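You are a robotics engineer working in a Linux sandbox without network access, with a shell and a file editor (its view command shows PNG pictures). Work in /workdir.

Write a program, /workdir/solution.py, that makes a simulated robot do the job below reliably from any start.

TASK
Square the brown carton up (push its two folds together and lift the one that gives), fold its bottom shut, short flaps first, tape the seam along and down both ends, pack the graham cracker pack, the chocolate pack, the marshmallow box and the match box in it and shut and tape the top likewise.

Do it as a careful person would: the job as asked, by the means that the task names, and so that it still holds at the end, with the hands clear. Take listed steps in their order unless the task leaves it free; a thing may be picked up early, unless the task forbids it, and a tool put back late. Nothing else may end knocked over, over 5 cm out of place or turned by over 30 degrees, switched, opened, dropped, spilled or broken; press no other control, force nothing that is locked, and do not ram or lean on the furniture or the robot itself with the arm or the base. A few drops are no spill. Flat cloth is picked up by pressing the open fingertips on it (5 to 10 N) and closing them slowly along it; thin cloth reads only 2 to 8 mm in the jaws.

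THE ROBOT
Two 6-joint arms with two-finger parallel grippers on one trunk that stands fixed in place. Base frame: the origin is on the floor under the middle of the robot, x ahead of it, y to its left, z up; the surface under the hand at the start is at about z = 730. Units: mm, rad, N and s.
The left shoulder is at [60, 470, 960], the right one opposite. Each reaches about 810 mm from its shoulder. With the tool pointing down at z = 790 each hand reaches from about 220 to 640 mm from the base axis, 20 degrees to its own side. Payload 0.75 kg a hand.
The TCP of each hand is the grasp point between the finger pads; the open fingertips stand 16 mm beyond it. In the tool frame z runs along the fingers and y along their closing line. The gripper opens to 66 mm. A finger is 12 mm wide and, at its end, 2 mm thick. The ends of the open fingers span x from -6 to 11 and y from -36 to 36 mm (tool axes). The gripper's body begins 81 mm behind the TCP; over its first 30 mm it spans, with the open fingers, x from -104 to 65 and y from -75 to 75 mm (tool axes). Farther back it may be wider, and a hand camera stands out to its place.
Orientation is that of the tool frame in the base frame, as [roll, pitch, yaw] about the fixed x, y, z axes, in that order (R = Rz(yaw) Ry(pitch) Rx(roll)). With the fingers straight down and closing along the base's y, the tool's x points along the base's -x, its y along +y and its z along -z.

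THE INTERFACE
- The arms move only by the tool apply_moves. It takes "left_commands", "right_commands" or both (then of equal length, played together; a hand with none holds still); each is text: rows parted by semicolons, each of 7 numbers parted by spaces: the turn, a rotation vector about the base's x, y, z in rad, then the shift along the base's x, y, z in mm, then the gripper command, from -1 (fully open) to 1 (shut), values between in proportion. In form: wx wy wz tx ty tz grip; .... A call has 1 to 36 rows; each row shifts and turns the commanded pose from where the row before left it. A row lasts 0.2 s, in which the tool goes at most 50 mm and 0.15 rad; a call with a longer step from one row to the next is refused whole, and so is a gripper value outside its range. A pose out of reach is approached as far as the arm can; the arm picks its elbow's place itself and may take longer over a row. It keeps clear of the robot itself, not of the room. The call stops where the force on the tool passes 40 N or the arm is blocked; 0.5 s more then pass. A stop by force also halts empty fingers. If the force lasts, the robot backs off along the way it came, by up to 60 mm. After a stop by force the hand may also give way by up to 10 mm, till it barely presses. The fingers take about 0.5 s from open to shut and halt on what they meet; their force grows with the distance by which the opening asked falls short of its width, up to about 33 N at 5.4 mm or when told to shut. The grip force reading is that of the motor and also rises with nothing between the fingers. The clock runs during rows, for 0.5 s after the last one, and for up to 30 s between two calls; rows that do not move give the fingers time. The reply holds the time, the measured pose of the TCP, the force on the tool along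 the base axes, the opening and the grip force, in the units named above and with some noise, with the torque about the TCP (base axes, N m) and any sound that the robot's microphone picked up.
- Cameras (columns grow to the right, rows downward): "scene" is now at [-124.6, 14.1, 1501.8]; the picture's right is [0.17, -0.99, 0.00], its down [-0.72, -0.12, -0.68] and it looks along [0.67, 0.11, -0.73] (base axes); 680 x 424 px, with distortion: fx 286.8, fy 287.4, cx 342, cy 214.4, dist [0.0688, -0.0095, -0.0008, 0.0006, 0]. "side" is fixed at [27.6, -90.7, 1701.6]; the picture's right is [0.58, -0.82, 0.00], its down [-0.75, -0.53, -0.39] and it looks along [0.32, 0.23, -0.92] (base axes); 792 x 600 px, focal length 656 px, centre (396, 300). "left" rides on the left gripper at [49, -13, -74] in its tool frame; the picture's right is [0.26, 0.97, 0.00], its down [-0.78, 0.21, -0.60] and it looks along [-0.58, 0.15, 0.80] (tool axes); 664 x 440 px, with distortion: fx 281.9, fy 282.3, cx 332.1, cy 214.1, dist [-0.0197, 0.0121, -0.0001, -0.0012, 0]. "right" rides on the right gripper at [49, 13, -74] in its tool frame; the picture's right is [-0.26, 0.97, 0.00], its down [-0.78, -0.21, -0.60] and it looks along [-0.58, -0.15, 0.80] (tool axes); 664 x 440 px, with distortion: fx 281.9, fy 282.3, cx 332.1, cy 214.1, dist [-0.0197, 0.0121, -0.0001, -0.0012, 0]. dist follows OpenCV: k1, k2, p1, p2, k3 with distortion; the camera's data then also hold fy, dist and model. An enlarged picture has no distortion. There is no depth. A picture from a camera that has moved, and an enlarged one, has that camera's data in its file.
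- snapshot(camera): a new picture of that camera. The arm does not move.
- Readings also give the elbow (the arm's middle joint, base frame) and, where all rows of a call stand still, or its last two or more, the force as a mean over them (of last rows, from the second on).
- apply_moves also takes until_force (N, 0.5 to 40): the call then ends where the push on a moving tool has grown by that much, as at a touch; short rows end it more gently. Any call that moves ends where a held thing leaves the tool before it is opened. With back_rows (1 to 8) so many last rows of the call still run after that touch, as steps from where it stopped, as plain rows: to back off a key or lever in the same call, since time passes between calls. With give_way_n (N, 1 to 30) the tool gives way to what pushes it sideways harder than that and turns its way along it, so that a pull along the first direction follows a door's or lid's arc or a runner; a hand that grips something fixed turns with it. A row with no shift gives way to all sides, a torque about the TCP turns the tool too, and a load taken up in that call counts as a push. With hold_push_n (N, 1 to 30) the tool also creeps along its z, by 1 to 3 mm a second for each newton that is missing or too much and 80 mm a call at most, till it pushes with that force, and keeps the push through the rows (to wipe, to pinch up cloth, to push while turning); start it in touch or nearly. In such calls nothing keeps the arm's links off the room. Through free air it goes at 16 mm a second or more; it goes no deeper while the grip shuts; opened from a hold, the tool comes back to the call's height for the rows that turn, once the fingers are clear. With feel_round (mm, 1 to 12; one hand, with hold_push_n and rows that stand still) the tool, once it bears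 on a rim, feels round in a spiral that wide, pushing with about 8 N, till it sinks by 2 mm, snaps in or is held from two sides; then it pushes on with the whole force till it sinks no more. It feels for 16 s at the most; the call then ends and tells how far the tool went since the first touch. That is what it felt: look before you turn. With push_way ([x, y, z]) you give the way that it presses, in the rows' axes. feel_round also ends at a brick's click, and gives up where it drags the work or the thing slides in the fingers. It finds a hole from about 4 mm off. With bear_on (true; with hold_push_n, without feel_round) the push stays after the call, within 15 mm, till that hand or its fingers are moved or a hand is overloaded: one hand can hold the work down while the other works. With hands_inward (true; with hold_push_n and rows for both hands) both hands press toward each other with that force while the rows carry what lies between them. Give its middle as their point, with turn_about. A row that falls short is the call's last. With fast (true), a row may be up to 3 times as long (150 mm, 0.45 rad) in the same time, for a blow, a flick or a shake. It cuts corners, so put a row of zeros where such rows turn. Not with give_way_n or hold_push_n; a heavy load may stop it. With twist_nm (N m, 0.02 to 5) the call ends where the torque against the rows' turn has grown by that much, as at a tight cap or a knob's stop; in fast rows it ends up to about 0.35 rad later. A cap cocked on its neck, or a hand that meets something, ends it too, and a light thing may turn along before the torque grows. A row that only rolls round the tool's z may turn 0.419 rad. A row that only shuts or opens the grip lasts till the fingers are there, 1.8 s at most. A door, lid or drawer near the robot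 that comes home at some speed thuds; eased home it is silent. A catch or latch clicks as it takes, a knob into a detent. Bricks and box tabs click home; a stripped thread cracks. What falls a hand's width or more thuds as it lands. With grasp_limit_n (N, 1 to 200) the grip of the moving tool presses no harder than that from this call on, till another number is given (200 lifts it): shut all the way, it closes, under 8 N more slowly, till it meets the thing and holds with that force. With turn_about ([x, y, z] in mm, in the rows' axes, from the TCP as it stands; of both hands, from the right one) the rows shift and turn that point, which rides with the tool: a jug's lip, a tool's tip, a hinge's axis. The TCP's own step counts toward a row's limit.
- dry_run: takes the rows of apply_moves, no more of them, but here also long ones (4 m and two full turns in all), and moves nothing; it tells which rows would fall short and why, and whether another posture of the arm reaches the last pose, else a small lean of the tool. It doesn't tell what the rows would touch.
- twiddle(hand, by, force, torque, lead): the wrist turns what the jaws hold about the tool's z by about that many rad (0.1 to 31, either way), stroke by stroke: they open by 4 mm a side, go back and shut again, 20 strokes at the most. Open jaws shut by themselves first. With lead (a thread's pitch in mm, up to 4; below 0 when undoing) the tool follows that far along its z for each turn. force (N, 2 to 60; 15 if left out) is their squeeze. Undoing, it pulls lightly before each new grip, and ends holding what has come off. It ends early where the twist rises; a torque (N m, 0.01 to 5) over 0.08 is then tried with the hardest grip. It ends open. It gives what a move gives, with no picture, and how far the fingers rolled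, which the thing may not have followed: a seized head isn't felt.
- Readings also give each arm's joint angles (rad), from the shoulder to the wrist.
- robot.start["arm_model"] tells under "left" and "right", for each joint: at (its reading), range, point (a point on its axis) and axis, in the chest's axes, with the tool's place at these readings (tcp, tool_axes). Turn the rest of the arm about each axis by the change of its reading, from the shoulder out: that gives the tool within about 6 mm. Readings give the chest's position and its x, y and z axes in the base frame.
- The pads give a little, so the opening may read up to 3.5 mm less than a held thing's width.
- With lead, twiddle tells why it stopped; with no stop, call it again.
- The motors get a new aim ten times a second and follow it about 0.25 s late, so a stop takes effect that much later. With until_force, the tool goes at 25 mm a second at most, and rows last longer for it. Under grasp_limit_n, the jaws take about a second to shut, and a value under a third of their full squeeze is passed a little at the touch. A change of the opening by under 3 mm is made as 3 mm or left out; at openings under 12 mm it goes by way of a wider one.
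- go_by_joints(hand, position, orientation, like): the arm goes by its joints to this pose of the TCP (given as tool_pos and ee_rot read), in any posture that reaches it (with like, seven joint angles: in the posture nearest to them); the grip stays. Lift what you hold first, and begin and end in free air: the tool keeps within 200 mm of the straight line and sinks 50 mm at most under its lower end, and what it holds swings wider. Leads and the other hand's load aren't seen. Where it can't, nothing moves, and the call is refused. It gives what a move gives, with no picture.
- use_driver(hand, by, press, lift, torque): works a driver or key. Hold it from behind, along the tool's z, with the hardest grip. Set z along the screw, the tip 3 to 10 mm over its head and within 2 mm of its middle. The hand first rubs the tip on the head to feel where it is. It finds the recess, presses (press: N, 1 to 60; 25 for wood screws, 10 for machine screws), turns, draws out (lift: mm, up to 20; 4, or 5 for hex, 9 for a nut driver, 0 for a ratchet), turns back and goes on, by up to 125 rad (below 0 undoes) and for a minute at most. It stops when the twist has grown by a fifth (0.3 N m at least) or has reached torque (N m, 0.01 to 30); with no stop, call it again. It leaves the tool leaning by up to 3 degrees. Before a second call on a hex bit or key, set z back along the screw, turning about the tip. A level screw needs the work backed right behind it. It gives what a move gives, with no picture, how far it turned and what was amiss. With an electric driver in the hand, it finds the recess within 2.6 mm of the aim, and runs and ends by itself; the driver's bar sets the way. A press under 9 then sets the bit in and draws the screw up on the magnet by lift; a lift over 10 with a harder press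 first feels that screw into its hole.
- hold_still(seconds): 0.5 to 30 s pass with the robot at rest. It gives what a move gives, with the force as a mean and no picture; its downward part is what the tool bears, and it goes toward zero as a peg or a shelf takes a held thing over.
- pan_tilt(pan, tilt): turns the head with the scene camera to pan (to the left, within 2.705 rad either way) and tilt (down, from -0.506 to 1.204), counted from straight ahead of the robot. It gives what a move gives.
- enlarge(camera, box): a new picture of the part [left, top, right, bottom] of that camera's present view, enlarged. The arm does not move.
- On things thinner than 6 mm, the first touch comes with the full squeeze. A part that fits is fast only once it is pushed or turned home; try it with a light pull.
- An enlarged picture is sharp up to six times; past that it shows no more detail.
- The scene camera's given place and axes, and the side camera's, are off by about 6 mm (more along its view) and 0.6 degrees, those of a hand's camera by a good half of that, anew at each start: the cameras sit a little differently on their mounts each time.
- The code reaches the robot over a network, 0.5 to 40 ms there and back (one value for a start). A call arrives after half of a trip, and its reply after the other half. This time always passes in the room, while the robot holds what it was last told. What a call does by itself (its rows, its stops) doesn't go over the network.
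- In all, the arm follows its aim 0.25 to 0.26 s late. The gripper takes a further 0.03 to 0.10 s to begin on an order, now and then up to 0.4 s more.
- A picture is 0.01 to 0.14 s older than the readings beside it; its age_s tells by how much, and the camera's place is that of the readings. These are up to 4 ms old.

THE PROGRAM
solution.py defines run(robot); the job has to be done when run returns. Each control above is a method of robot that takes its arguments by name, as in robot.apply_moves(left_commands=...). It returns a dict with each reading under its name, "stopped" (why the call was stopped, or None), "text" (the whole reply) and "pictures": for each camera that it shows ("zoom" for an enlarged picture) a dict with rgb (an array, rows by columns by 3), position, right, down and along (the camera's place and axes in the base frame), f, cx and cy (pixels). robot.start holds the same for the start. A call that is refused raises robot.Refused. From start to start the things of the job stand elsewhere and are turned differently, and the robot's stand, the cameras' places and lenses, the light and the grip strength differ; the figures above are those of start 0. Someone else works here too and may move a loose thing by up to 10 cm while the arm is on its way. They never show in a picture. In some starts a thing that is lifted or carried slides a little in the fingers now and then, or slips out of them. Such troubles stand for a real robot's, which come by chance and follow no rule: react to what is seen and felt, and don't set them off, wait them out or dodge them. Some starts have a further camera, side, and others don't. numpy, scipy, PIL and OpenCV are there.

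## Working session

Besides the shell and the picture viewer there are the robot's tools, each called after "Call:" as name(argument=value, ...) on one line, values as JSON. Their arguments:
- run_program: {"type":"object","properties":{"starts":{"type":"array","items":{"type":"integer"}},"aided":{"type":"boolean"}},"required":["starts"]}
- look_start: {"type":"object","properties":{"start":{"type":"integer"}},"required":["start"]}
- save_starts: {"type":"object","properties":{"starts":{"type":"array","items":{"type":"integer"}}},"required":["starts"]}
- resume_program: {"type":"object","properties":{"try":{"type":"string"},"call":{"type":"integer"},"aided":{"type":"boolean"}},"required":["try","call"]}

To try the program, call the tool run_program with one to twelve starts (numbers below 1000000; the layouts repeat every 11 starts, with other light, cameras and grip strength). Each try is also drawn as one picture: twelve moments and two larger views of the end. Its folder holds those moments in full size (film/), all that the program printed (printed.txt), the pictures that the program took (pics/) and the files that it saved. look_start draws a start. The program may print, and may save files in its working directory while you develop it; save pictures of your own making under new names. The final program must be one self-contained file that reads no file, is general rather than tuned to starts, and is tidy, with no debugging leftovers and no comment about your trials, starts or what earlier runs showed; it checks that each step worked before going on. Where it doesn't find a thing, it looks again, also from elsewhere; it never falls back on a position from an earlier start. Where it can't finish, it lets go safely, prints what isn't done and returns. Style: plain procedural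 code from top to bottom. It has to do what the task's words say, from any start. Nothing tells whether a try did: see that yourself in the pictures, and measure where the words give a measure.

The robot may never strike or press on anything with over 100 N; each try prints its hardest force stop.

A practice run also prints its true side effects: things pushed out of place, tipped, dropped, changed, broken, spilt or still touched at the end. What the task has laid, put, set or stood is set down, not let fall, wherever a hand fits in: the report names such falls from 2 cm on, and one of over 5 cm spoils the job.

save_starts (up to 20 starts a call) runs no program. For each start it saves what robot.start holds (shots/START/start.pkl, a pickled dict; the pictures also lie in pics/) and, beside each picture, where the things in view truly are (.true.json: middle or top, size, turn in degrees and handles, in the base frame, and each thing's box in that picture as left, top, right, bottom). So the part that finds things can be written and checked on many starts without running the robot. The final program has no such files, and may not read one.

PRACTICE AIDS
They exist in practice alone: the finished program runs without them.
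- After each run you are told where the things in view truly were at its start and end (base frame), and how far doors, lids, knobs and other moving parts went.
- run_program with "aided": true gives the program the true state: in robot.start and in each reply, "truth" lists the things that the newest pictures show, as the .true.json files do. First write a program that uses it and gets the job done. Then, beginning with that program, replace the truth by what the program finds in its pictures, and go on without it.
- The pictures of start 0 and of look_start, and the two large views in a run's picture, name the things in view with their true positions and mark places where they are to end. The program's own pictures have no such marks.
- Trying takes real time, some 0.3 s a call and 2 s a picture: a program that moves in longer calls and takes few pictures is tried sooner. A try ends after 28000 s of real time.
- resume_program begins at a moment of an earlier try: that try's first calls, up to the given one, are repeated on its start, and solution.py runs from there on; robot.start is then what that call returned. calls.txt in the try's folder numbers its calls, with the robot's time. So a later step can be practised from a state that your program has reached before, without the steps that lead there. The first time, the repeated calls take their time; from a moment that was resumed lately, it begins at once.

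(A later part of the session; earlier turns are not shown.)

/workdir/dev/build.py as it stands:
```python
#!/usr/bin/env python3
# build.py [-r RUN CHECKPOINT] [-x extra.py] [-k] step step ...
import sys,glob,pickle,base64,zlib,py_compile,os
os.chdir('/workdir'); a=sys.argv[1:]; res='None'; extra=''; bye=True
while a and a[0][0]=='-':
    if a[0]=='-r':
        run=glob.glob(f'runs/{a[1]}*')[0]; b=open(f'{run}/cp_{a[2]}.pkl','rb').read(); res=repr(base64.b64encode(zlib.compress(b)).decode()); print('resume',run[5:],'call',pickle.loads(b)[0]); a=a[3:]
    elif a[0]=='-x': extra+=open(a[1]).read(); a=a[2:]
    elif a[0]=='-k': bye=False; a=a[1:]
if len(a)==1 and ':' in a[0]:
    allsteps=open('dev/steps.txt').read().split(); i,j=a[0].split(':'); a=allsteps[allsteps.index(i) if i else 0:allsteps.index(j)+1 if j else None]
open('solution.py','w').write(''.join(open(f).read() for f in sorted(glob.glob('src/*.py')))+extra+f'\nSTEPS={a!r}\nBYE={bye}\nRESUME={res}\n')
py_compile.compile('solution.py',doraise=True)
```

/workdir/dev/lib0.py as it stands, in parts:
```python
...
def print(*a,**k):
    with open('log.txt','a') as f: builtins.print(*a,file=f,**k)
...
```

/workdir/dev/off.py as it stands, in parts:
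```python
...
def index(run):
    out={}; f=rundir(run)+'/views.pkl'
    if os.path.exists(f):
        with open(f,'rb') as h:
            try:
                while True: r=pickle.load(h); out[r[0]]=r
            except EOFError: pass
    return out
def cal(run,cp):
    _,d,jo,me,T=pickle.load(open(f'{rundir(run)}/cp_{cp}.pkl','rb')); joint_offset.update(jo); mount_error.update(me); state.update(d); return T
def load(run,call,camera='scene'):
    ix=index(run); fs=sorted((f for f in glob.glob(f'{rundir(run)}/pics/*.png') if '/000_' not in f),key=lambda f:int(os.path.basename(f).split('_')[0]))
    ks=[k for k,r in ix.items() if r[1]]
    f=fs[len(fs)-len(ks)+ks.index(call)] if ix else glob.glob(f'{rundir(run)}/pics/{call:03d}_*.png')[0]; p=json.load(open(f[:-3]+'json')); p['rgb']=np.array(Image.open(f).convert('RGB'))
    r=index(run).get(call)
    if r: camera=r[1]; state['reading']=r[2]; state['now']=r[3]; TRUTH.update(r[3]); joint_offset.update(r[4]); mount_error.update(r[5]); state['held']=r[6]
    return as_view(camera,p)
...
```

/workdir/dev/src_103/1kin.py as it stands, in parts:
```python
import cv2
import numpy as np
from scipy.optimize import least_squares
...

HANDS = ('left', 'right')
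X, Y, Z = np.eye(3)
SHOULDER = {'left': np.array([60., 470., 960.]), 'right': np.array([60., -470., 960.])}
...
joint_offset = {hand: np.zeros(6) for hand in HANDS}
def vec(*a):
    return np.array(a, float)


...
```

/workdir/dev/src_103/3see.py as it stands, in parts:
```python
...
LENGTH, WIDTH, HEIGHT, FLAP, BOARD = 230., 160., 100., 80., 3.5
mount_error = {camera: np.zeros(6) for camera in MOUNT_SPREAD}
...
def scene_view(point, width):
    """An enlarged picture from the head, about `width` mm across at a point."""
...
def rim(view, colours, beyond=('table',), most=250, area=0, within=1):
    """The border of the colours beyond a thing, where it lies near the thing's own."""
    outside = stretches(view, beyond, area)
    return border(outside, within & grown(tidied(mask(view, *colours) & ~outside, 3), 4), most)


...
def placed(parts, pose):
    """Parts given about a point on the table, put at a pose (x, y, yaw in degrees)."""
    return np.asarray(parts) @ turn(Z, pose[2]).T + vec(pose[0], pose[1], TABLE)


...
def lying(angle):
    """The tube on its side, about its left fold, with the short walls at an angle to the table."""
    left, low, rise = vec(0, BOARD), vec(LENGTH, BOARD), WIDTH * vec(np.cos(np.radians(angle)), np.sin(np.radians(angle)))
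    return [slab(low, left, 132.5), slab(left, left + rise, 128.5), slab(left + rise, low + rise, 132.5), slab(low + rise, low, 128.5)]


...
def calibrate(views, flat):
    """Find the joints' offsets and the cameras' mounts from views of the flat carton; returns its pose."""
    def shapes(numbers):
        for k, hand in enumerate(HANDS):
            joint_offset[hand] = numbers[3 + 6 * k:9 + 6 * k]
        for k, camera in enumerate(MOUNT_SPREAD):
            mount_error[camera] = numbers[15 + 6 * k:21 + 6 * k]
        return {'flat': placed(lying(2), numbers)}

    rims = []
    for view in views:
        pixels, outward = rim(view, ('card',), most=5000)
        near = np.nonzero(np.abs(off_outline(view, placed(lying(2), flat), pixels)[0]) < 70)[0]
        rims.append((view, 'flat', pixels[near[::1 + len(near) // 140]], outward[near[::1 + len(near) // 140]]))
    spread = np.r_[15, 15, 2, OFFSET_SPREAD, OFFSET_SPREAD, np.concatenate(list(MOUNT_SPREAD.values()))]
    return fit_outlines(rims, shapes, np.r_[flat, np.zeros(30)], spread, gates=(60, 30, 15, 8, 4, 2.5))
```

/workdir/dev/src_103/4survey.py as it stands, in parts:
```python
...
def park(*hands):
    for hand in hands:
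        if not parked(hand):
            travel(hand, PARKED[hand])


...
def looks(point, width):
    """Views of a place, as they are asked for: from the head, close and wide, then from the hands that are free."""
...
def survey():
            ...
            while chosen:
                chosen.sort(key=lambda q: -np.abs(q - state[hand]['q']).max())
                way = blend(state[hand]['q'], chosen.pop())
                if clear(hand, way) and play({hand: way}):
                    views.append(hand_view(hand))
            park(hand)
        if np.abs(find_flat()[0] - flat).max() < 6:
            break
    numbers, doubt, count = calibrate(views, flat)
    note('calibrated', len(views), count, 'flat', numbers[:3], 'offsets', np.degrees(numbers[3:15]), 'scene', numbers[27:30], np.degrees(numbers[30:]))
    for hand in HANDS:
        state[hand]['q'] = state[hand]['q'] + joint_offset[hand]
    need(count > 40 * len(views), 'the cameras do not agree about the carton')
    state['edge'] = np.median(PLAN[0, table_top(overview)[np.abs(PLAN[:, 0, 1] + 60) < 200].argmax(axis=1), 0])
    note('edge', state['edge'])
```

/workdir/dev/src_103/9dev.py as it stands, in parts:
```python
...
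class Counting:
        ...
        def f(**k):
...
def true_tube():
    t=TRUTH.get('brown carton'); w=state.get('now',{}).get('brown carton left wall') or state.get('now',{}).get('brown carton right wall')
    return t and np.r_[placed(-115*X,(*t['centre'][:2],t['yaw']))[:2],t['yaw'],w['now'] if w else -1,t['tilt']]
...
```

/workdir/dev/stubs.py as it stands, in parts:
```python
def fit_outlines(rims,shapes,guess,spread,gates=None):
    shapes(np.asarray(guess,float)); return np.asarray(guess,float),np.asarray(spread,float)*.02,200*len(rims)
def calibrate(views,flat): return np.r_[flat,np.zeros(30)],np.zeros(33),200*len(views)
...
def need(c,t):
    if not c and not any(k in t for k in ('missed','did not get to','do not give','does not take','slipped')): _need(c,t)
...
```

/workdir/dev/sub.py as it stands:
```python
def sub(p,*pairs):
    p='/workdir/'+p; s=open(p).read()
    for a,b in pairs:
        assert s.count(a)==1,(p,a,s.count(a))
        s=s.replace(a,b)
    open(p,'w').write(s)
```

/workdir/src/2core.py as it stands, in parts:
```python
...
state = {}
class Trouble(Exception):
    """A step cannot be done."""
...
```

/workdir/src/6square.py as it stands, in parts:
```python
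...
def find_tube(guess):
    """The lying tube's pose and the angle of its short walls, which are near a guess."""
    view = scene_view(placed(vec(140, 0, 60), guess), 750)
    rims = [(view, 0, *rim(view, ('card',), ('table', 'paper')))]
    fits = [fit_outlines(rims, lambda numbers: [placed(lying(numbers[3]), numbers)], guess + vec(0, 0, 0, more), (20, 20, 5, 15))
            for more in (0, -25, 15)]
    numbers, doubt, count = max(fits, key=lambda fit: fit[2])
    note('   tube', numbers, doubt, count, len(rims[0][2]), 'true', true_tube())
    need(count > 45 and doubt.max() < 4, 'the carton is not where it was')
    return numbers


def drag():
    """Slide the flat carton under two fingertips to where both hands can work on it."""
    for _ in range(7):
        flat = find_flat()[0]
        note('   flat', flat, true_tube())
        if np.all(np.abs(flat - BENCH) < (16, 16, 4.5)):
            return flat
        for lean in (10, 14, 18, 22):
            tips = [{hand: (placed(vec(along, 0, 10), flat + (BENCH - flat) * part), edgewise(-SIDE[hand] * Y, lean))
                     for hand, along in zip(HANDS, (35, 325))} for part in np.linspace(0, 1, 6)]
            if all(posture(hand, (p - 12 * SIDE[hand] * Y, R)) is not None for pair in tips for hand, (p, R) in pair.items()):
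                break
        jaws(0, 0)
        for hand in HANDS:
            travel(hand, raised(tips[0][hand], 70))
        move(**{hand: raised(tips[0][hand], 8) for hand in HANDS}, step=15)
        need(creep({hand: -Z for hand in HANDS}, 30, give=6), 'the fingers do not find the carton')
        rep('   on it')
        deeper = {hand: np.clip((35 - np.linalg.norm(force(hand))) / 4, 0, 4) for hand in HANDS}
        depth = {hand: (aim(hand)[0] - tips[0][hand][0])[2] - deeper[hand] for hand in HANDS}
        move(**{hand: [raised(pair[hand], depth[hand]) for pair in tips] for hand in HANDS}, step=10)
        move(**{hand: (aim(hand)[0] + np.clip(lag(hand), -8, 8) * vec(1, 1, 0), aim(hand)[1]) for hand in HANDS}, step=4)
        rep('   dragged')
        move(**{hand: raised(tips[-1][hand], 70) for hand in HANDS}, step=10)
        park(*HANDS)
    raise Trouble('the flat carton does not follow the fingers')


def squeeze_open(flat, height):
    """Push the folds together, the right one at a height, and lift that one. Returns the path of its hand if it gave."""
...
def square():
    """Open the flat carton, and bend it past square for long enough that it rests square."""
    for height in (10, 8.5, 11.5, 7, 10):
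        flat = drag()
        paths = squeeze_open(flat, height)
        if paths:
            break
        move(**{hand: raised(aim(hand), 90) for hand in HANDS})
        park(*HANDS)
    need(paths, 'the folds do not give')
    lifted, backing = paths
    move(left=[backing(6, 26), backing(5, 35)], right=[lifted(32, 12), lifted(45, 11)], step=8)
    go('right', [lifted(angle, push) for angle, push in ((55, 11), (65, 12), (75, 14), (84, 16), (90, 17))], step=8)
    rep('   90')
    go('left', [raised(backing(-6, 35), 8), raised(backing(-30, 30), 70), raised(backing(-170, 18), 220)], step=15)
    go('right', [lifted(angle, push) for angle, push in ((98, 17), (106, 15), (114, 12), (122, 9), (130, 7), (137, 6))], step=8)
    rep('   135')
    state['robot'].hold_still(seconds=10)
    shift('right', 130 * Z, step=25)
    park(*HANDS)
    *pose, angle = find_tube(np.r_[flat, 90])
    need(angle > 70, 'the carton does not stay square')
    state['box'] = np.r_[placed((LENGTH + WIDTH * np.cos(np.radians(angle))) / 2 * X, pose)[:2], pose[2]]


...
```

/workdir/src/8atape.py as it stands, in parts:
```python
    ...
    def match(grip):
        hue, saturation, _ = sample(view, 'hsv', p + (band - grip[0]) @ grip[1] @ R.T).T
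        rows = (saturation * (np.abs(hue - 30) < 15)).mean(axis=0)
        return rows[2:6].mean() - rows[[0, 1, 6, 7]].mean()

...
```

```bash
cd /workdir; cat > /tmp/v.py <<'E'
exec(open('/workdir/dev/off.py').read())
cal('105_start65','make_room')
v=load('105_start65',280)
print(v['level'])
for y in (140,180,220,260,300): print(y,[np.round(v['hsv'][y,x]*vec(1,100,100)).astype(int).tolist() for x in range(412+(y-140)//6,470,6)])
E
python3 -W ignore /tmp/v.py; grep -h "   tube" runs/10[1-5]_*/log.txt | cut -c1-120
```

```text
0.37230328
140 [[29, 43, 47], [54, 34, 20], [59, 28, 21], [70, 25, 25], [73, 25, 26], [79, 26, 28], [80, 23, 30], [81, 23, 32], [85, 21, 34], [87, 21, 35]]
180 [[30, 41, 58], [50, 41, 18], [61, 32, 19], [65, 27, 23], [73, 25, 24], [77, 25, 26], [82, 24, 29], [82, 23, 30], [82, 22, 32]]
220 [[30, 55, 25], [44, 47, 18], [57, 34, 18], [65, 30, 21], [67, 26, 22], [75, 25, 25], [78, 24, 28], [82, 24, 29]]
260 [[30, 50, 25], [42, 53, 16], [53, 36, 17], [65, 30, 19], [69, 26, 22], [70, 24, 24], [81, 22, 27]]
300 [[41, 68, 11], [44, 68, 12], [48, 48, 14], [57, 30, 18], [74, 26, 22], [78, 26, 24]]
   tube [395.1  65.4 -90.   92.1] [1.  2.4 0.4 0.9] 113 215 true [398.   65.  -90.   92.5   0. ]
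   tube [387.1  71.3 -86.7  92.5] [1.1 2.  0.4 0.8] 117 231 true [389.   69.7 -86.   -1.    0. ]
   tube [393.1  65.3 -89.6  92.4] [1.  2.1 0.4 0.8] 112 245 true [389.  62. -90.  -1.   0.]
   tube [390.8  66.3 -89.4  92.1] [1.1 2.4 0.4 0.9] 115 229 true [388.  65. -89.  -1.   0.]
   tube [388.8  73.  -89.3  92.5] [0.9 2.8 0.3 1. ] 172 249 true [382.  74. -89.  -1.   0.]
   tube [389.4  61.  -88.9  92.8] [1.1 2.2 0.4 0.8] 102 244 true [393.   65.  -89.   92.5   0. ]
   tube [386.   75.4 -89.3  92.1] [1.  2.7 0.4 1. ] 130 225 true [384.  78. -89.  -1.   0.]
   tube [390.2  75.9 -90.   91.6] [1.1 2.2 0.4 0.8] 117 222 true [391.  72. -90.  -1.   0.]
   tube [388.1  66.7 -88.4  92.2] [1.2 2.  0.4 0.7] 126 240 true [395.   68.9 -88.   -1.    0. ]
   tube [381.8  70.9 -86.8  93.1] [1.  2.2 0.4 0.8] 126 245 true [386.   76.7 -86.   -1.    0. ]
   tube [390.4  65.9 -90.   92. ] [1.1 2.5 0.4 1. ] 105 220 true [393.  62. -90.  -1.   0.]
   tube [393.4  70.6 -89.   92.3] [1.2 1.9 0.4 0.7] 107 241 true [397.  68. -89.  -1.   0.]
   tube [390.   67.9 -89.7  92.3] [1.1 2.1 0.4 0.8] 146 236 true [391.  71. -90.  -1.   0.]
   tube [389.4  64.9 -88.5  92.1] [1.2 1.8 0.4 0.7] 121 231 true [386.   62.9 -88.   -1.    0. ]
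   tube [386.8  66.3 -88.8  91.8] [1.  3.1 0.4 1.2] 109 234 true [383.  67. -89.  -1.   0.]
   tube [391.   68.5 -89.4  92.2] [0.9 2.4 0.3 0.9] 109 235 true [392.  69. -89.  -1.   0.]
   tube [383.6  72.1 -88.3  93. ] [1.3 2.3 0.4 0.8] 118 219 true [395.   78.9 -88.   -1.    0. ]
   tube [385.1  68.6 -88.3  92. ] [0.9 2.2 0.3 0.8] 151 232 true [381.   68.9 -88.   -1.    0. ]
   tube [385.1  65.  -87.7  92.1] [1.4 2.4 0.5 0.9] 100 245 true [389.   66.9 -88.   92.5   0. ]
   tube [391.3  64.3 -89.7  92.1] [1.1 2.5 0.4 0.9] 102 225 true [395.  61. -90.  -1.   0.]
   tube [392.9  70.7 -89.4  92.2] [1.1 2.1 0.4 0.8] 110 234 true [391.  68. -90.  -1.   0.]
   tube [391.   98.7 -88.   46.9] [1.2 1.1 0.6 1.2] 66 249 true [390.  105.9 -88.   -1.    0. ]
   tube [385.2  67.1 -88.4  92.1] [1.1 2.2 0.4 0.8] 90 216 true [384.   67.9 -88.   -1.    0. ]
   tube [385.9  62.7 -89.1  92. ] [1.1 2.  0.4 0.7] 126 246 true [389.  67. -89.  -1.   0.]
   tube [395.9  69.3 -89.5  91.2] [1.3 2.9 0.3 1.1] 130 222 true [393.  65. -89.  -1.   0.]
   tube [381.7  69.8 -87.1  92.7] [1.2 2.4 0.4 0.9] 93 217 true [386.   72.8 -87.   -1.    0. ]
   tube [378.3  67.4 -88.3  93.2] [1.3 2.2 0.5 0.8] 127 246 true [393.  74. -89.  -1.   0.]
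   tube [388.8  69.7 -88.6  91.8] [1.3 2.5 0.5 1. ] 101 235 true [392.  71. -89.  -1.   0.]
   tube [388.   64.2 -88.7  91.9] [1.1 3.3 0.4 1.2] 96 224 true [384.  60. -89.  -1.   0.]
   tube [392.1  61.3 -86.6  92.6] [1.2 2.2 0.5 0.8] 119 245 true [389.   64.7 -86.   -1.    0. ]
   tube [403.   69.3 -91.8  92.2] [1.2 2.4 0.4 0.9] 103 229 true [404.   69.9 -92.   -1.    0. ]
   tube [385.9  64.9 -88.9  92.7] [1.3 2.  0.4 0.7] 114 216 true [398.  68. -89.  -1.   0.]
   tube [387.3  73.5 -88.6  92. ] [1.1 2.4 0.4 0.9] 126 236 true [385.  69. -89.  -1.   0.]
   tube [386.1  59.2 -87.6  93.2] [1.2 2.2 0.4 0.8] 105 231 true [390.   64.8 -87.   -1.    0. ]
   tube [387.7  65.6 -89.1  92.2] [1.  2.2 0.4 0.9] 93 217 true [388.  62. -89.  -1.   0.]
   tube [391.6  92.8 -90.4  81. ] [1.2 1.1 0.4 0.5] 113 249 true [389.  62. -91.  -1.   0.]
   tube [385.4  64.3 -88.   91.7] [1.1 2.9 0.4 1.1] 127 241 true [387.   62.9 -88.   -1.    0. ]
   tube [383.7  64.2 -88.2  92.7] [1.1 2.  0.4 0.7] 96 220 true [387.   67.9 -88.   -1.    0. ]
   tube [394.4  76.6 -90.6  92.3] [1.1 2.6 0.4 0.9] 118 242 true [390.  78. -90.  -1.   0.]
   tube [384.8  72.2 -88.4  92.5] [1.1 2.2 0.4 0.9] 96 221 true [386.  68. -89.  -1.   0.]
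   tube [389.1  74.3 -89.2  91.7] [1.  2.6 0.3 1. ] 124 237 true [389.  74. -89.  -1.   0.]
   tube [378.7  86.9 -88.3  89.1] [1.9 6.8 0.6 2.4] 86 214 true [384.  75. -90.  -1.   0.]
   tube [384.5  63.2 -87.4  92. ] [1.2 2.4 0.4 0.9] 119 249 true [382.   58.9 -88.   -1.    0. ]
   tube [387.2  70.  -88.2  91.7] [1.  2.2 0.3 0.8] 142 230 true [386.   69.9 -88.   -1.    0. ]
   tube [399.4  69.3 -92.   92. ] [1.  1.9 0.4 0.8] 114 219 true [400.   65.9 -92.   -1.    0. ]
   tube [387.7  63.4 -88.5  93. ] [1.4 2.2 0.5 0.8] 112 227 true [401.  67. -89.  -1.   0.]
   tube [385.1  64.4 -88.7  92.4] [1.  2.2 0.4 0.8] 135 238 true [383.  65. -89.  -1.   0.]
   tube [389.   63.8 -88.6  92.7] [1.2 2.2 0.5 0.8] 101 224 true [393.  68. -89.  -1.   0.]
   tube [385.4  72.  -87.8  91.6] [1.2 2.8 0.4 1. ] 110 220 true [384.   65.9 -88.   -1.    0. ]
```

```bash
cd /workdir; cat > dev/tubetest.py <<'E'
exec(open('/workdir/dev/off.py').read())
import re
from multiprocessing import Pool
def one(d):
    run=os.path.basename(d); log=open(d+'/log.txt').read(); out=[]
    m=re.search(r'== insist\(stand_up\) call (\d+)',log)
    try: cal(run,'make_room')
    except Exception: return []
    ix=index(run)
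    call=int(m.group(1)) if m else 280
    if call not in ix: return []
    v=load(run,call)
    fl=[np.array(re.search(r'\[(.*?)\]',l).group(1).split(),float) for l in log.split('   tube')[0].splitlines() if l.startswith('   flat')][-1]
    t=[np.array(re.search(r'true \[(.*?)\]',l).group(1).split(),float) for l in log.splitlines() if l.startswith('   tube')][-1]
    guess=np.r_[fl,90]; s=run
    for beyond in (('table','paper'),('table','paper','shade')):
        rims=[(v,0,*rim(v,('card',),beyond,most=250 if len(beyond)==2 else 400))]
        fits=[fit_outlines(rims,lambda n:[placed(lying(n[3]),n)],guess+vec(0,0,0,more),(20,20,5,15)) for more in (0,-25,15)]
        n,doubt,count=max(fits,key=lambda f:f[2])
        s+=f'  {np.round(n[:3]-t[:3],1)} {n[3]:.1f} {doubt.max():.1f} {count}'
    return [s]
with Pool(8) as p:
    for r in p.map(one,sorted(glob.glob('runs/10[2-5]_*'))):
        for s in r: print(s)
E
nproc; python3 -W ignore dev/tubetest.py
```

```text
2
103_start34  [-1.  -3.1  0.3] 92.3 2.1 146  [ 0.1 -4.6  0.3] 93.0 1.7 183
103_start44  [ 3.4  2.  -0.5] 92.1 1.8 121  [ 4.8  0.5 -0.8] 92.7 2.3 190
103_start45  [ 3.8 -0.7  0.2] 91.8 3.1 109  [ 3.8 -1.3  0.6] 92.3 2.4 191
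103_start46  [-1.  -0.5 -0.4] 92.2 2.4 109  [-0.6 -1.2 -0.1] 92.6 2.0 153
103_start47  [-11.4  -6.8  -0.3] 93.0 2.3 118  [-11.   -7.1  -0.4] 93.2 2.3 162
103_start48  [ 4.1 -0.3 -0.3] 92.0 2.2 151  [ 5.  -3.1 -0.2] 92.9 2.2 229
103_start49  [-3.9 -1.9  0.3] 92.1 2.4 100  [-3.3 -3.8  0.5] 92.7 1.6 163
103_start50  [-3.7  3.3  0.3] 92.1 2.5 102  [-2.8  3.1  0.4] 92.4 2.0 163
103_start51  [1.9 2.7 0.6] 92.2 2.1 110  [2.8 1.9 0.5] 92.4 1.7 201
103_start52  [ 1.3 -0.8 -0.5] 92.1 2.2 90  [ 1.4  0.5 -0.2] 91.7 2.0 143
103_start53  [-3.1 -4.3 -0.1] 92.0 2.0 126  [-2.2 -6.4 -0.2] 92.8 1.5 186
103_start54  [ 2.9  4.3 -0.5] 91.2 2.9 130  [ 2.9  3.7 -0.5] 91.5 2.0 199
104_start27  [-4.3 -3.  -0.1] 92.7 2.4 93  [-4.2 -1.2  0.2] 92.1 1.8 161
104_start47  [-14.7  -6.6   0.7] 93.2 2.2 127  [-13.8  -6.9   0.3] 93.1 2.1 197
104_start49  [-3.2 -1.3  0.4] 91.8 2.5 101  [-2.8 -5.9  0.7] 93.3 1.7 160
104_start55  [4.  4.2 0.3] 91.9 3.3 96  [4.9 2.1 0.3] 92.7 1.8 170
104_start56  [ 3.1 -3.4 -0.6] 92.6 2.2 119  [ 3.9 -2.9 -0.6] 92.5 1.3 181
104_start57  [-1.  -0.6  0.2] 92.2 2.4 103  [-0.3 -1.6  0.2] 92.9 2.2 191
104_start58  [-12.1  -3.1   0.1] 92.7 2.0 114  [-12.2  -2.9   0.2] 92.8 1.4 192
104_start59  [2.3 4.5 0.4] 92.0 2.4 126  [3.7 3.7 0.1] 92.6 2.2 178
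104_start60  [-3.9 -5.6 -0.6] 93.2 2.2 105  [-3.  -1.6 -0.6] 91.7 2.0 179
104_start61  [-0.3  3.6 -0.1] 92.2 2.2 93  [ 0.4  4.  -0.1] 92.2 2.4 170
104_start62  [ 2.6 30.8  0.6] 81.0 1.2 113  [ 3.9  3.3 -0.3] 91.8 2.1 197
104_start63  [-1.6  1.4  0. ] 91.7 2.9 127  [-0.8 -2.3  0. ] 93.0 2.4 181
105_start27  [-3.3 -3.7 -0.2] 92.7 2.0 96  [-2.8 -3.1  0. ] 92.5 2.0 153
105_start56  [ 4.4 -1.4 -0.6] 92.3 2.6 118  [ 5.3 -1.9 -0.6] 92.5 1.6 176
105_start61  [-1.2  4.2  0.6] 92.5 2.2 96  [-0.6  6.3  0.6] 91.7 1.6 172
105_start64  [ 0.1  0.3 -0.2] 91.7 2.6 124  [ 1.2 -2.1 -0.4] 92.5 1.5 199
105_start65  [-5.4 11.9  1.7] 89.1 6.8 86  [-1.7 -4.   0.2] 94.6 2.5 172
105_start66  [2.5 4.3 0.6] 92.0 2.4 119  [3.6 5.  0.5] 91.9 2.9 163
105_start67  [ 1.2  0.1 -0.2] 91.7 2.2 142  [ 2.  -2.8 -0.2] 92.8 2.1 222
105_start68  [-0.6  3.4 -0. ] 92.0 1.9 114  [ 0.6  3.9 -0. ] 91.8 1.6 197
105_start69  [-13.2  -3.8   0.5] 93.1 2.1 113  [-13.1  -3.8   0.4] 93.1 2.2 161
105_start70  [ 2.1 -0.6  0.3] 92.4 2.2 135  [ 2.9 -0.5  0.3] 92.4 2.2 248
105_start71  [-4.  -4.2  0.4] 92.7 2.2 101  [-3.4 -4.   0.5] 92.7 1.6 165
105_start72  [1.4 6.1 0.2] 91.6 2.8 110  [2.2 5.  0.3] 92.0 2.3 170
```

```bash
cd /workdir; cat > /tmp/b.py <<'E'
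import re,glob,numpy as np
rows=[]
for f in sorted(glob.glob('/workdir/runs/10[3-5]_*/log.txt')):
    step=''
    for l in open(f):
        if l.startswith('=='): step=l.split()[1]
        m=re.match(r'   box (\w+) \[(.*?)\] \[(.*?)\] \[(.*?)\] (\d+) (\d+) true (.*)',l)
        if m:
            pose=np.array(m.group(2).split(),float); doubt=np.array(m.group(3).split(),float); c=max(eval(m.group(4)+','))
            t=re.match(r'\[(.*?)\] (-?\d+)',m.group(7))
            e=None
            if t: e=np.r_[pose[:2]-np.array(t.group(1).split(),float),(pose[2]-float(t.group(2))+90)%180-90]
            rows.append((f.split('/')[3],step,m.group(1),pose,doubt,c,int(m.group(6)),e))
print(len(rows))
import collections
for step in dict.fromkeys(r[1] for r in rows):
    R=[r for r in rows if r[1]==step]
    print(step,len(R),'doubt pct',np.percentile([r[4].max() for r in R],[50,90,99,100]).round(1),'count',np.percentile([r[5] for r in R],[0,1,10,50]),'empty',np.percentile([r[6] for r in R],[50,90,99,100]))
for r in rows:
    if r[4].max()>2.2 or r[5]<80 or r[6]>6 or r[2]!='scene': print(r[0],r[1],r[2],r[3],r[4],r[5],r[6],None if r[7] is None else r[7].round(0))
E
python3 /tmp/b.py | cut -c1-170 | head -70
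```

```text
1473
insist(stand_up) 70 doubt pct [0.5 0.7 0.8 0.9] count [165.   167.07 177.9  203.5 ] empty [1. 3. 4. 4.]
insist(fold_flaps) 175 doubt pct [0.7 0.9 1.2 1.4] count [117.  122.7 136.4 168. ] empty [1. 3. 4. 4.]
tape_seam 157 doubt pct [0.7 1.3 1.8 2.1] count [ 77.    82.68  94.6  123.  ] empty [0. 1. 2. 2.]
turn_over 170 doubt pct [0.7 0.9 1.7 2.1] count [ 93.   103.83 131.9  170.  ] empty [0. 1. 2. 2.]
pack 520 doubt pct [0.6 0.7 2.1 3.4] count [ 90.   152.52 183.9  233.  ] empty [0. 1. 2. 2.]
insist(*[fold_flaps]) 210 doubt pct [0.6 0.7 0.7 0.8] count [141.   150.27 174.   220.  ] empty [0. 1. 1. 1.]
tape_seam(*[]) 171 doubt pct [0.7 0.9 1.1 1.1] count [ 92.   98.1 128.  157. ] empty [1. 1. 1. 2.]
105_start72 tape_seam scene [ 362.8 -125.   -11.6] [1.8 0.7 0.4] 77 0 [-1.  3.  0.]
105_start72 pack scene [367.3 -33.   -3.5] [3.1 0.3 0.2] 189 2 [-5.  3.  0.]
105_start72 pack scene [368.5 -33.1  -3.6] [3.1 0.4 0.3] 193 2 [-4.  3.  0.]
105_start72 pack scene [375.1 -33.   -3.8] [3.3 0.7 0.6] 90 0 [3. 3. 0.]
105_start72 pack scene [375.3 -33.   -3.5] [3.4 0.7 0.6] 91 0 [3. 3. 0.]
105_start72 pack right [374.9 -35.5  -4. ] [0.4 0.4 0.3] 180 0 [3. 0. 0.]
105_start72 pack scene [ 3.709e+02 -3.000e+00  1.000e-01] [2.3 0.3 0.3] 200 1 [-0.  3.  0.]
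```

```bash
cd /workdir; cp -r src dev/src_105; cat > /tmp/e.py <<'E'
exec(open('/workdir/dev/sub.py').read())
sub('src/6square.py',
('''    """The lying tube's pose and the angle of its short walls, which are near a guess."""
    view = scene_view(placed(vec(140, 0, 60), guess), 750)
    rims = [(view, 0, *rim(view, ('card',), ('table', 'paper')))]
    fits = [fit_outlines(rims, lambda numbers: [placed(lying(numbers[3]), numbers)], guess + vec(0, 0, 0, more), (20, 20, 5, 15))
            for more in (0, -25, 15)]
    numbers, doubt, count = max(fits, key=lambda fit: fit[2])
    note('   tube', numbers, doubt, count, len(rims[0][2]), 'true', true_tube())
    need(count > 45 and doubt.max() < 4, 'the carton is not where it was')
    return numbers
''','''    """The lying tube's pose, which is near a guess, and the angle of its short walls."""
    for view in looks(placed(vec(140, 0, 60), guess), 750):
        rims = [(view, 0, *rim(view, ('card',), ('table', 'shade', 'paper'), most=400))]
        fits = [fit_outlines(rims, lambda numbers: [placed(lying(numbers[3]), numbers)], np.r_[guess, angle], (20, 20, 5, 15), gates)
                for angle in (90, 105, 65, 35, 10) for gates in ((40, 15, 5, 2.5), (110, 25, 10, 5, 2.5))]
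        numbers, doubt, count = max(fits, key=lambda fit: fit[2])
        note('   tube', view['camera'], numbers, doubt, count, len(rims[0][2]), 'true', true_tube())
        if count > 70 and doubt.max() < 4:
            return numbers[:3], numbers[3]
    raise Trouble('the carton is not in sight')


def is_square():
    """Get clear, and see whether the carton that was pushed open rests square."""
    park(*HANDS)
    pose, angle = find_tube(state['opened at'])
    state['box'] = np.r_[placed((LENGTH + WIDTH * np.cos(np.radians(angle))) / 2 * X, pose)[:2], pose[2]]
    return angle > 70
'''),
('''    for height in (10, 8.5, 11.5, 7, 10):
        flat = drag()
''','''    if 'opened at' in state and is_square():
        return
    for height in (10, 8.5, 11.5, 7, 10):
        flat = drag()
'''),
('''    lifted, backing = paths
''','''    lifted, backing = paths
    state['opened at'] = flat
'''),
('''    park(*HANDS)
    *pose, angle = find_tube(np.r_[flat, 90])
    need(angle > 70, 'the carton does not stay square')
    state['box'] = np.r_[placed((LENGTH + WIDTH * np.cos(np.radians(angle))) / 2 * X, pose)[:2], pose[2]]
''','''    need(is_square(), 'the carton does not stay square')
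'''))
E
python3 /tmp/e.py; cat dev/stubs.py | head -60; cat > dev/tubetest.py <<'E'
exec(open('/workdir/dev/off.py').read())
import re
from multiprocessing import Pool
def one(d):
    global looks,note
    run=os.path.basename(d); log=open(d+'/log.txt').read(); out=[]
    m=re.search(r'== insist\(stand_up\) call (\d+)',log)
    try: cal(run,'make_room')
    except Exception: return []
    ix=index(run)
    call=int(m.group(1)) if m else 280
    if call not in ix: return []
    fl=[np.array(re.search(r'\[(.*?)\]',l).group(1).split(),float) for l in log.split('   tube')[0].splitlines() if l.startswith('   flat')][-1]
    t=[np.array(re.search(r'true \[(.*?)\]',l).group(1).split(),float) for l in log.splitlines() if l.startswith('   tube')][-1]
    s=run; got=[]
    note=lambda *a: got.append(a)
    prev=max(k for k in ix if k<call and ix[k][1]=='scene')
    for c in (call,prev):
        v=load(run,c); looks=lambda *a:[v]
        try: p,a=find_tube(fl); s+=f'  {np.round(p-t[:3],1)} {a:.1f}'
        except Trouble: s+='  FAIL'
        s+=f' {got[-1][3].max():.1f} {got[-1][4]}'
    return [s]
with Pool(2) as p:
    for r in p.map(one,sorted(glob.glob('runs/10[2-5]_*'))):
        for s in r: print(s)
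E
python3 -W ignore dev/tubetest.py
```

```text
def fit_outlines(rims,shapes,guess,spread,gates=None):
    shapes(np.asarray(guess,float)); return np.asarray(guess,float),np.asarray(spread,float)*.02,200*len(rims)
def calibrate(views,flat): return np.r_[flat,np.zeros(30)],np.zeros(33),200*len(views)
def rim(*a,**k): return np.zeros((100,2)),np.zeros((100,2))
W={n:np.r_[t['centre'][:2],t['yaw']] for n,t in T.items() if 'yaw' in t and 'centre' in t}
W['flat']=np.r_[placed(-115*X,W['brown carton'])[:2],W['brown carton'][2]]; seen={}
def find_flat():
    seen['flat']=seen.get('flat',0)+1
    return (BENCH+eval(__import__('os').environ.get('OFF','0')) if seen.get('dragged') else W['flat']),scene_view(vec(400,-60,TABLE),900)
def locate(model,view,guess): return np.asarray(guess,float)
def find_gun(): return seen.get('gun',W['red tape gun'])
def find_pack(name): seen['pack']=name; return W[name],scene_view(vec(400,-60,TABLE),900)
def best_spots(view,pose,size,spots,most):
    ok=lambda s: all(cv2.rotatedRectangleIntersection((tuple(s[:2]),tuple(size[:2]+(30,36)),s[2]),(tuple(W[n][:2]),tuple(PACKS[n][1][:2]),W[n][2]))[0]==0 for n in PACKS if n!=seen['pack'])
    return sorted((s for s in spots if most==1 or ok(s)),key=lambda s:np.linalg.norm(s-pose)+200*(not ok(s)))
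def share(view,parts,*c):
    p=np.asarray(parts)[0]; r=cv2.minAreaRect(p[:,:2].astype(np.float32))
    return float(all(cv2.rotatedRectangleIntersection(r,(tuple(W[n][:2]),tuple(PACKS[n][1][:2]),W[n][2]))[0]==0 for n in PACKS))
def creep(ways,most,give=4.,step=2.):
    if give==6: seen['dragged']=1
    move(**{h:(aim(h)[0]+w*min(most/2,14),aim(h)[1]) for h,w in ways.items()}); return True
_need=need
def need(c,t):
    if not c and not any(k in t for k in ('missed','did not get to','do not give','does not take','slipped')): _need(c,t)
_let=let_go; _take=take
def take(hand,model,pose,grip,*a,**k): seen['grip']=grip; return _take(hand,model,pose,grip,*a,**k)
def let_go(hand,*a,**k):
    p,R=aim(hand); K=R@seen['grip'][1].T; pose=np.r_[(p-K@seen['grip'][0])[:2],np.degrees(np.arctan2(K[1,0],K[0,0]))]
    if hand=='right': seen['gun']=pose
    else: W[seen['pack']]=pose
    _let(hand,*a,**k)
_play=play
def play(planned,**k):
    import inspect
    fn=next(f.function for f in inspect.stack(0)[1:] if f.function not in('move','go','shift','travel','swing','creep','park','let_go','<lambda>'))
    for h,qs_ in planned.items():
        for q in qs_:
            p,R=forward(h,q); d=np.linalg.norm(p-WRIST*R[:,2]-SHOULDER[h]); m=min((q-JOINT_LOW).min(),(JOINT_HIGH-q).min()); hull=p+HAND_HULL@R.T
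            deck=np.maximum(hull[:,0]-DECK_FRONT,hull[:,2]-DECK_TOP).min()
            o=REACH.setdefault((fn,h[0]),[0,9,999]); o[:]=max(o[0],d),min(o[1],m),min(o[2],deck)
    if 'q' in __import__('sys').argv: note('      ',fn,*[(h[0],round(np.linalg.norm(forward(h,v[-1])[0]-WRIST*forward(h,v[-1])[1][:,2]-SHOULDER[h])),np.round(v[-1],2).tolist()) for h,v in planned.items()])
    return _play(planned,**k)
REACH={}
def true_gun(): return None
if 'gun home' in state: seen['gun']=GUN_DOCK
def bare(*a):
    seen['bare']=seen.get('bare',0)+1
    return 'BARE' in __import__('os').environ and (seen['bare']-1)//3%7<6
def sight_gun():
    go('right', rolling(END + 5, 40, 80), step=12)
    return float(__import__('os').environ.get('SW',0))
_share=share
def share(view,parts,*c): return 0. if len(parts)==5 else 1. if __import__('inspect').stack(0)[1].function=='stow' else _share(view,parts,*c)
_lag=lag
def lag(hand):
    import inspect
    if inspect.stack(0)[1].function=='excess': return -SIDE[hand]*Y*max(0,88-np.linalg.norm(aim('left')[0]-aim('right')[0])/2)
    return _lag(hand)

def see_carton(shapes,height):
103_start34  [ 0.1 -4.6  0.3] 93.0 1.7 184  [ -0.5 -18.1  -0.4] 0.8 0.9 254
103_start44  [ 4.8  0.5 -0.8] 92.7 2.3 190  [ 0.6 -9.5 -1.5] 1.4 1.1 206
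103_start45  [ 3.8 -1.3  0.6] 92.3 2.4 191  [  2.9 -11.2   0.1] 0.1 1.2 200
103_start46  [-0.6 -1.2 -0.1] 92.6 2.0 153  [ -4.7 -13.4  -0.6] 1.4 1.1 169
103_start47  [-11.8  -3.2  -0.2] 91.8 2.2 164  [ -5.9 -29.4  -0.2] 1.3 2.2 152
103_start48  [ 5.  -3.9 -0.2] 93.2 1.9 230  [  1.  -13.2  -0.3] 2.3 0.9 230
103_start49  [-3.4 -3.6  0.5] 92.7 1.5 164  [ -3.5 -12.1   0.2] 0.8 1.1 204
103_start50  [-2.8  2.9  0.3] 92.4 2.0 164  [-7.3 -9.3  0.7] 1.3 1.1 204
103_start51  [2.8 1.9 0.5] 92.4 1.7 201  [-2.8 -5.3  0.4] 1.9 1.0 196
103_start52  [ 1.4  0.5 -0.2] 91.7 2.0 144  [ -0.1 -13.8   0. ] -0.3 1.2 201
103_start53  [-2.3 -4.9 -0.1] 92.3 1.8 187  [ -6.4 -15.3   0.5] 0.8 1.0 204
103_start54  [ 2.6  5.5 -0.3] 90.7 2.8 200  [-5.  -6.5 -0.6] 2.6 1.6 219
104_start27  [-4.2 -1.2  0.2] 92.1 1.8 161  [ -1.9 -18.8   0.1] 0.5 1.2 167
104_start47  [-13.8  -6.9   0.3] 93.1 2.1 197  [ -6.  -26.2   0.8] 1.0 1.8 154
104_start49  [-3.  -5.2  0.8] 93.0 1.7 165  [ -3.4 -13.8   0.4] 1.1 1.1 204
104_start55  [4.9 2.1 0.3] 92.7 1.8 170  [-0.8 -3.4 -0. ] 1.8 1.0 210
104_start56  [ 3.9 -2.9 -0.6] 92.5 1.3 181  [ -0.2 -14.7  -1.3] 1.2 1.1 203
104_start57  [-0.4 -0.8  0.3] 92.6 2.0 192  [ -7.  -16.7   0.2] 0.7 1.3 165
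104_start58  [-12.2  -2.9   0.2] 92.8 1.4 192  [ -9.2 -19.5   0.3] 1.5 1.9 178
104_start59  [3.7 3.7 0.1] 92.6 2.2 178  [  0.5 -13.5   0.5] 0.6 1.0 236
104_start60  [-3.  -1.6 -0.6] 91.7 2.0 179  [-8.3 -9.5 -0.3] 1.7 1.2 171
104_start61  [ 0.4  4.  -0.1] 92.2 2.4 170  [ -2.2 -12.8  -0.1] 0.8 1.1 170
104_start62  [ 3.9  3.3 -0.3] 91.8 2.1 197  [-3.2 -6.2  0.6] 2.0 1.1 210
104_start63  [-0.8 -2.3  0. ] 93.0 2.4 181  [ -3.7 -14.7   0.2] 0.6 1.2 168
105_start27  [-2.8 -3.1  0. ] 92.5 2.0 153  [ -1.6 -14.1   0.3] 0.5 1.1 199
105_start56  [ 5.3 -1.9 -0.6] 92.5 1.6 176  [  2.3 -20.8  -1.2] 1.0 1.0 187
105_start61  [-0.6  6.3  0.6] 91.7 1.6 172  [ -1.9 -11.3   0.5] 1.0 1.1 170
105_start64  [ 1.2 -2.1 -0.4] 92.5 1.5 199  [ -3.7 -14.2  -0.2] 1.4 1.0 209
105_start65  [-1.7 -4.   0.2] 94.6 2.5 173  [ -0.  -14.1   1.7] 1.1 1.8 140
105_start66  [3.6 4.3 0.5] 92.1 2.2 163  [ 0.7  0.3 -0.5] 1.3 1.0 202
105_start67  [ 2.  -2.8 -0.2] 92.8 2.1 222  [  0.1 -13.9  -1.1] 1.9 0.8 253
105_start68  [0.5 4.4 0. ] 91.6 1.8 198  [ -3.5 -12.7  -0. ] 1.5 0.9 194
105_start69  [-13.5  -2.7   0.6] 92.8 2.1 162  [-12.2 -17.5  -0. ] 1.5 1.9 155
105_start70  [ 2.9 -0.5  0.3] 92.4 2.2 248  [ 1.5 -9.6 -0.2] 1.6 0.9 260
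105_start71  [-3.4 -4.   0.5] 92.7 1.6 165  [ -2.8 -14.5   0.4] 0.5 1.1 194
105_start72  [2.2 5.  0.3] 92.0 2.3 170  [  1.9 -11.2   0.2] 0.8 1.2 172
```

```bash
cd /workdir; cat dev/final.py; python3 dev/final.py /tmp/final.py; wc /tmp/final.py; python3 dev/build.py :; python3 -W ignore dev/mock.py 8 | tail -5
```

```text
#!/usr/bin/env python3
# writes the solution without the development statements
import glob,re,ast,sys
src=''.join(open(f).read() for f in sorted(glob.glob('/workdir/src/*.py')) if '9dev' not in f)
DEV=('note','rep','dlook','gunlog')
out=''.join(l for l in src.splitlines(True) if not re.match(r'\s*(%s)\('%'|'.join(DEV),l))
tree=ast.parse(out)
names={n.id for n in ast.walk(tree) if isinstance(n,ast.Name)}
print('dev names left:',names&{*DEV,'where','tr','true_box','true_tube','open'})
import builtins
defined={n.name for n in ast.walk(tree) if isinstance(n,(ast.FunctionDef,ast.ClassDef))}|{n.id for n in ast.walk(tree) if isinstance(n,ast.Name) and isinstance(n.ctx,ast.Store)}|{a.arg for n in ast.walk(tree) if isinstance(n,ast.arguments) for a in n.args+[x for x in (n.vararg,n.kwarg) if x]}|{'cv2','np','least_squares','Rotation','trouble'}
print('undefined:',names-defined-set(dir(builtins)))
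loaded={n.id for n in ast.walk(tree) if isinstance(n,ast.Name) and isinstance(n.ctx,ast.Load)}
print('unused globals:',[x for n in tree.body for x in ([n.name] if hasattr(n,'name') else [m.id for m in ast.walk(n) if isinstance(m,ast.Name) and isinstance(m.ctx,ast.Store)]) if x not in loaded and x!='run'])
for f in tree.body:
    if isinstance(f,ast.FunctionDef):
        N=[n for n in ast.walk(f) if isinstance(n,ast.Name)]; u={n.id for n in N if isinstance(n.ctx,ast.Store)}-{n.id for n in N if isinstance(n.ctx,ast.Load)}-{'_'}
        if u: print('unused in',f.name,u)
open(sys.argv[1] if len(sys.argv)>1 else '/workdir/solution.py','w').write(out); print(out.count('\n'),'lines, longest',max(map(len,out.split('\n'))))
dev names left: set()
undefined: set()
unused globals: []
unused in survey {'numbers', 'doubt'}
1779 lines, longest 143
 1779 10620 78531 /tmp/final.py
8 ok 441 moves 1047.3 s
   tight: fold_short/r r588 j0.27 d204; set_upright/r r589 j0.24 d15; carry/l r594 j0.14 d38; stow/l r594 j0.15 d85;
```

```bash
cd /workdir; cat > /tmp/e.py <<'E'
exec(open('/workdir/dev/sub.py').read())
sub('src/1kin.py',('''import cv2
''','''"""Erect a flat carton, tape its bottom, pack four things in it, and shut and tape its top.

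Lengths are in mm. A hand's pose is the place of its fingertips' end and the tool's orientation matrix;
a thing's pose on the table is (x, y, yaw in degrees).
"""
import cv2
'''),('''HANDS = ('left', 'right')
''','''
# ---------------------------------------------------------------- the arms' geometry

HANDS = ('left', 'right')
'''))
sub('src/3see.py',('''from views of the flat carton; returns its pose."""''','''from views of the flat carton; returns how many pixels agree."""'''),
('''spread, gates=(60, 30, 15, 8, 4, 2.5))''','''spread, gates=(60, 30, 15, 8, 4, 2.5))[2]'''))
sub('src/4survey.py',('''    numbers, doubt, count = calibrate(views, flat)
    note('calibrated', len(views), count, 'flat', numbers[:3], 'offsets', np.degrees(numbers[3:15]), 'scene', numbers[27:30], np.degrees(numbers[30:]))
''','''    count = calibrate(views, flat)
    note('calibrated', len(views), count, 'offsets', np.degrees(np.r_[joint_offset['left'], joint_offset['right']]), 'scene', mount_error['scene'][:3], np.degrees(mount_error['scene'][3:]))
'''))
sub('dev/stubs.py',('''return np.r_[flat,np.zeros(30)],np.zeros(33),200*len(views)''','''return 200*len(views)'''))
E
python3 /tmp/e.py; python3 dev/build.py :; python3 -W ignore dev/mock.py 8 | tail -2; python3 dev/final.py; head -20 solution.py; cp solution.py dev/final_106.py
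```

```text
8 ok 441 moves 1047.3 s
   tight: fold_short/r r588 j0.27 d204; set_upright/r r589 j0.24 d15; carry/l r594 j0.14 d38; stow/l r594 j0.15 d85;
dev names left: set()
undefined: set()
unused globals: []
1787 lines, longest 143
"""Erect a flat carton, tape its bottom, pack four things in it, and shut and tape its top.

Lengths are in mm. A hand's pose is the place of its fingertips' end and the tool's orientation matrix;
a thing's pose on the table is (x, y, yaw in degrees).
"""
import cv2
import numpy as np
from scipy.optimize import least_squares
from scipy.spatial.transform import Rotation


# ---------------------------------------------------------------- the arms' geometry

HANDS = ('left', 'right')
X, Y, Z = np.eye(3)
SHOULDER = {'left': np.array([60., 470., 960.]), 'right': np.array([60., -470., 960.])}
JOINT_SIGN = {'left': np.array([-1, 1, 1, -1, 1, -1]), 'right': np.ones(6)}
JOINT_LOW = np.array([-3.03, -1.79, 0.06, -3.03, -1.81, -3.03])
JOINT_HIGH = np.array([3.03, 1.20, 3.08, 3.03, 2.17, 3.03])
UPPER_ARM, ELBOW_LEAN, FOREARM, WRIST = 305.85, 0.196, 300., 199.7
```

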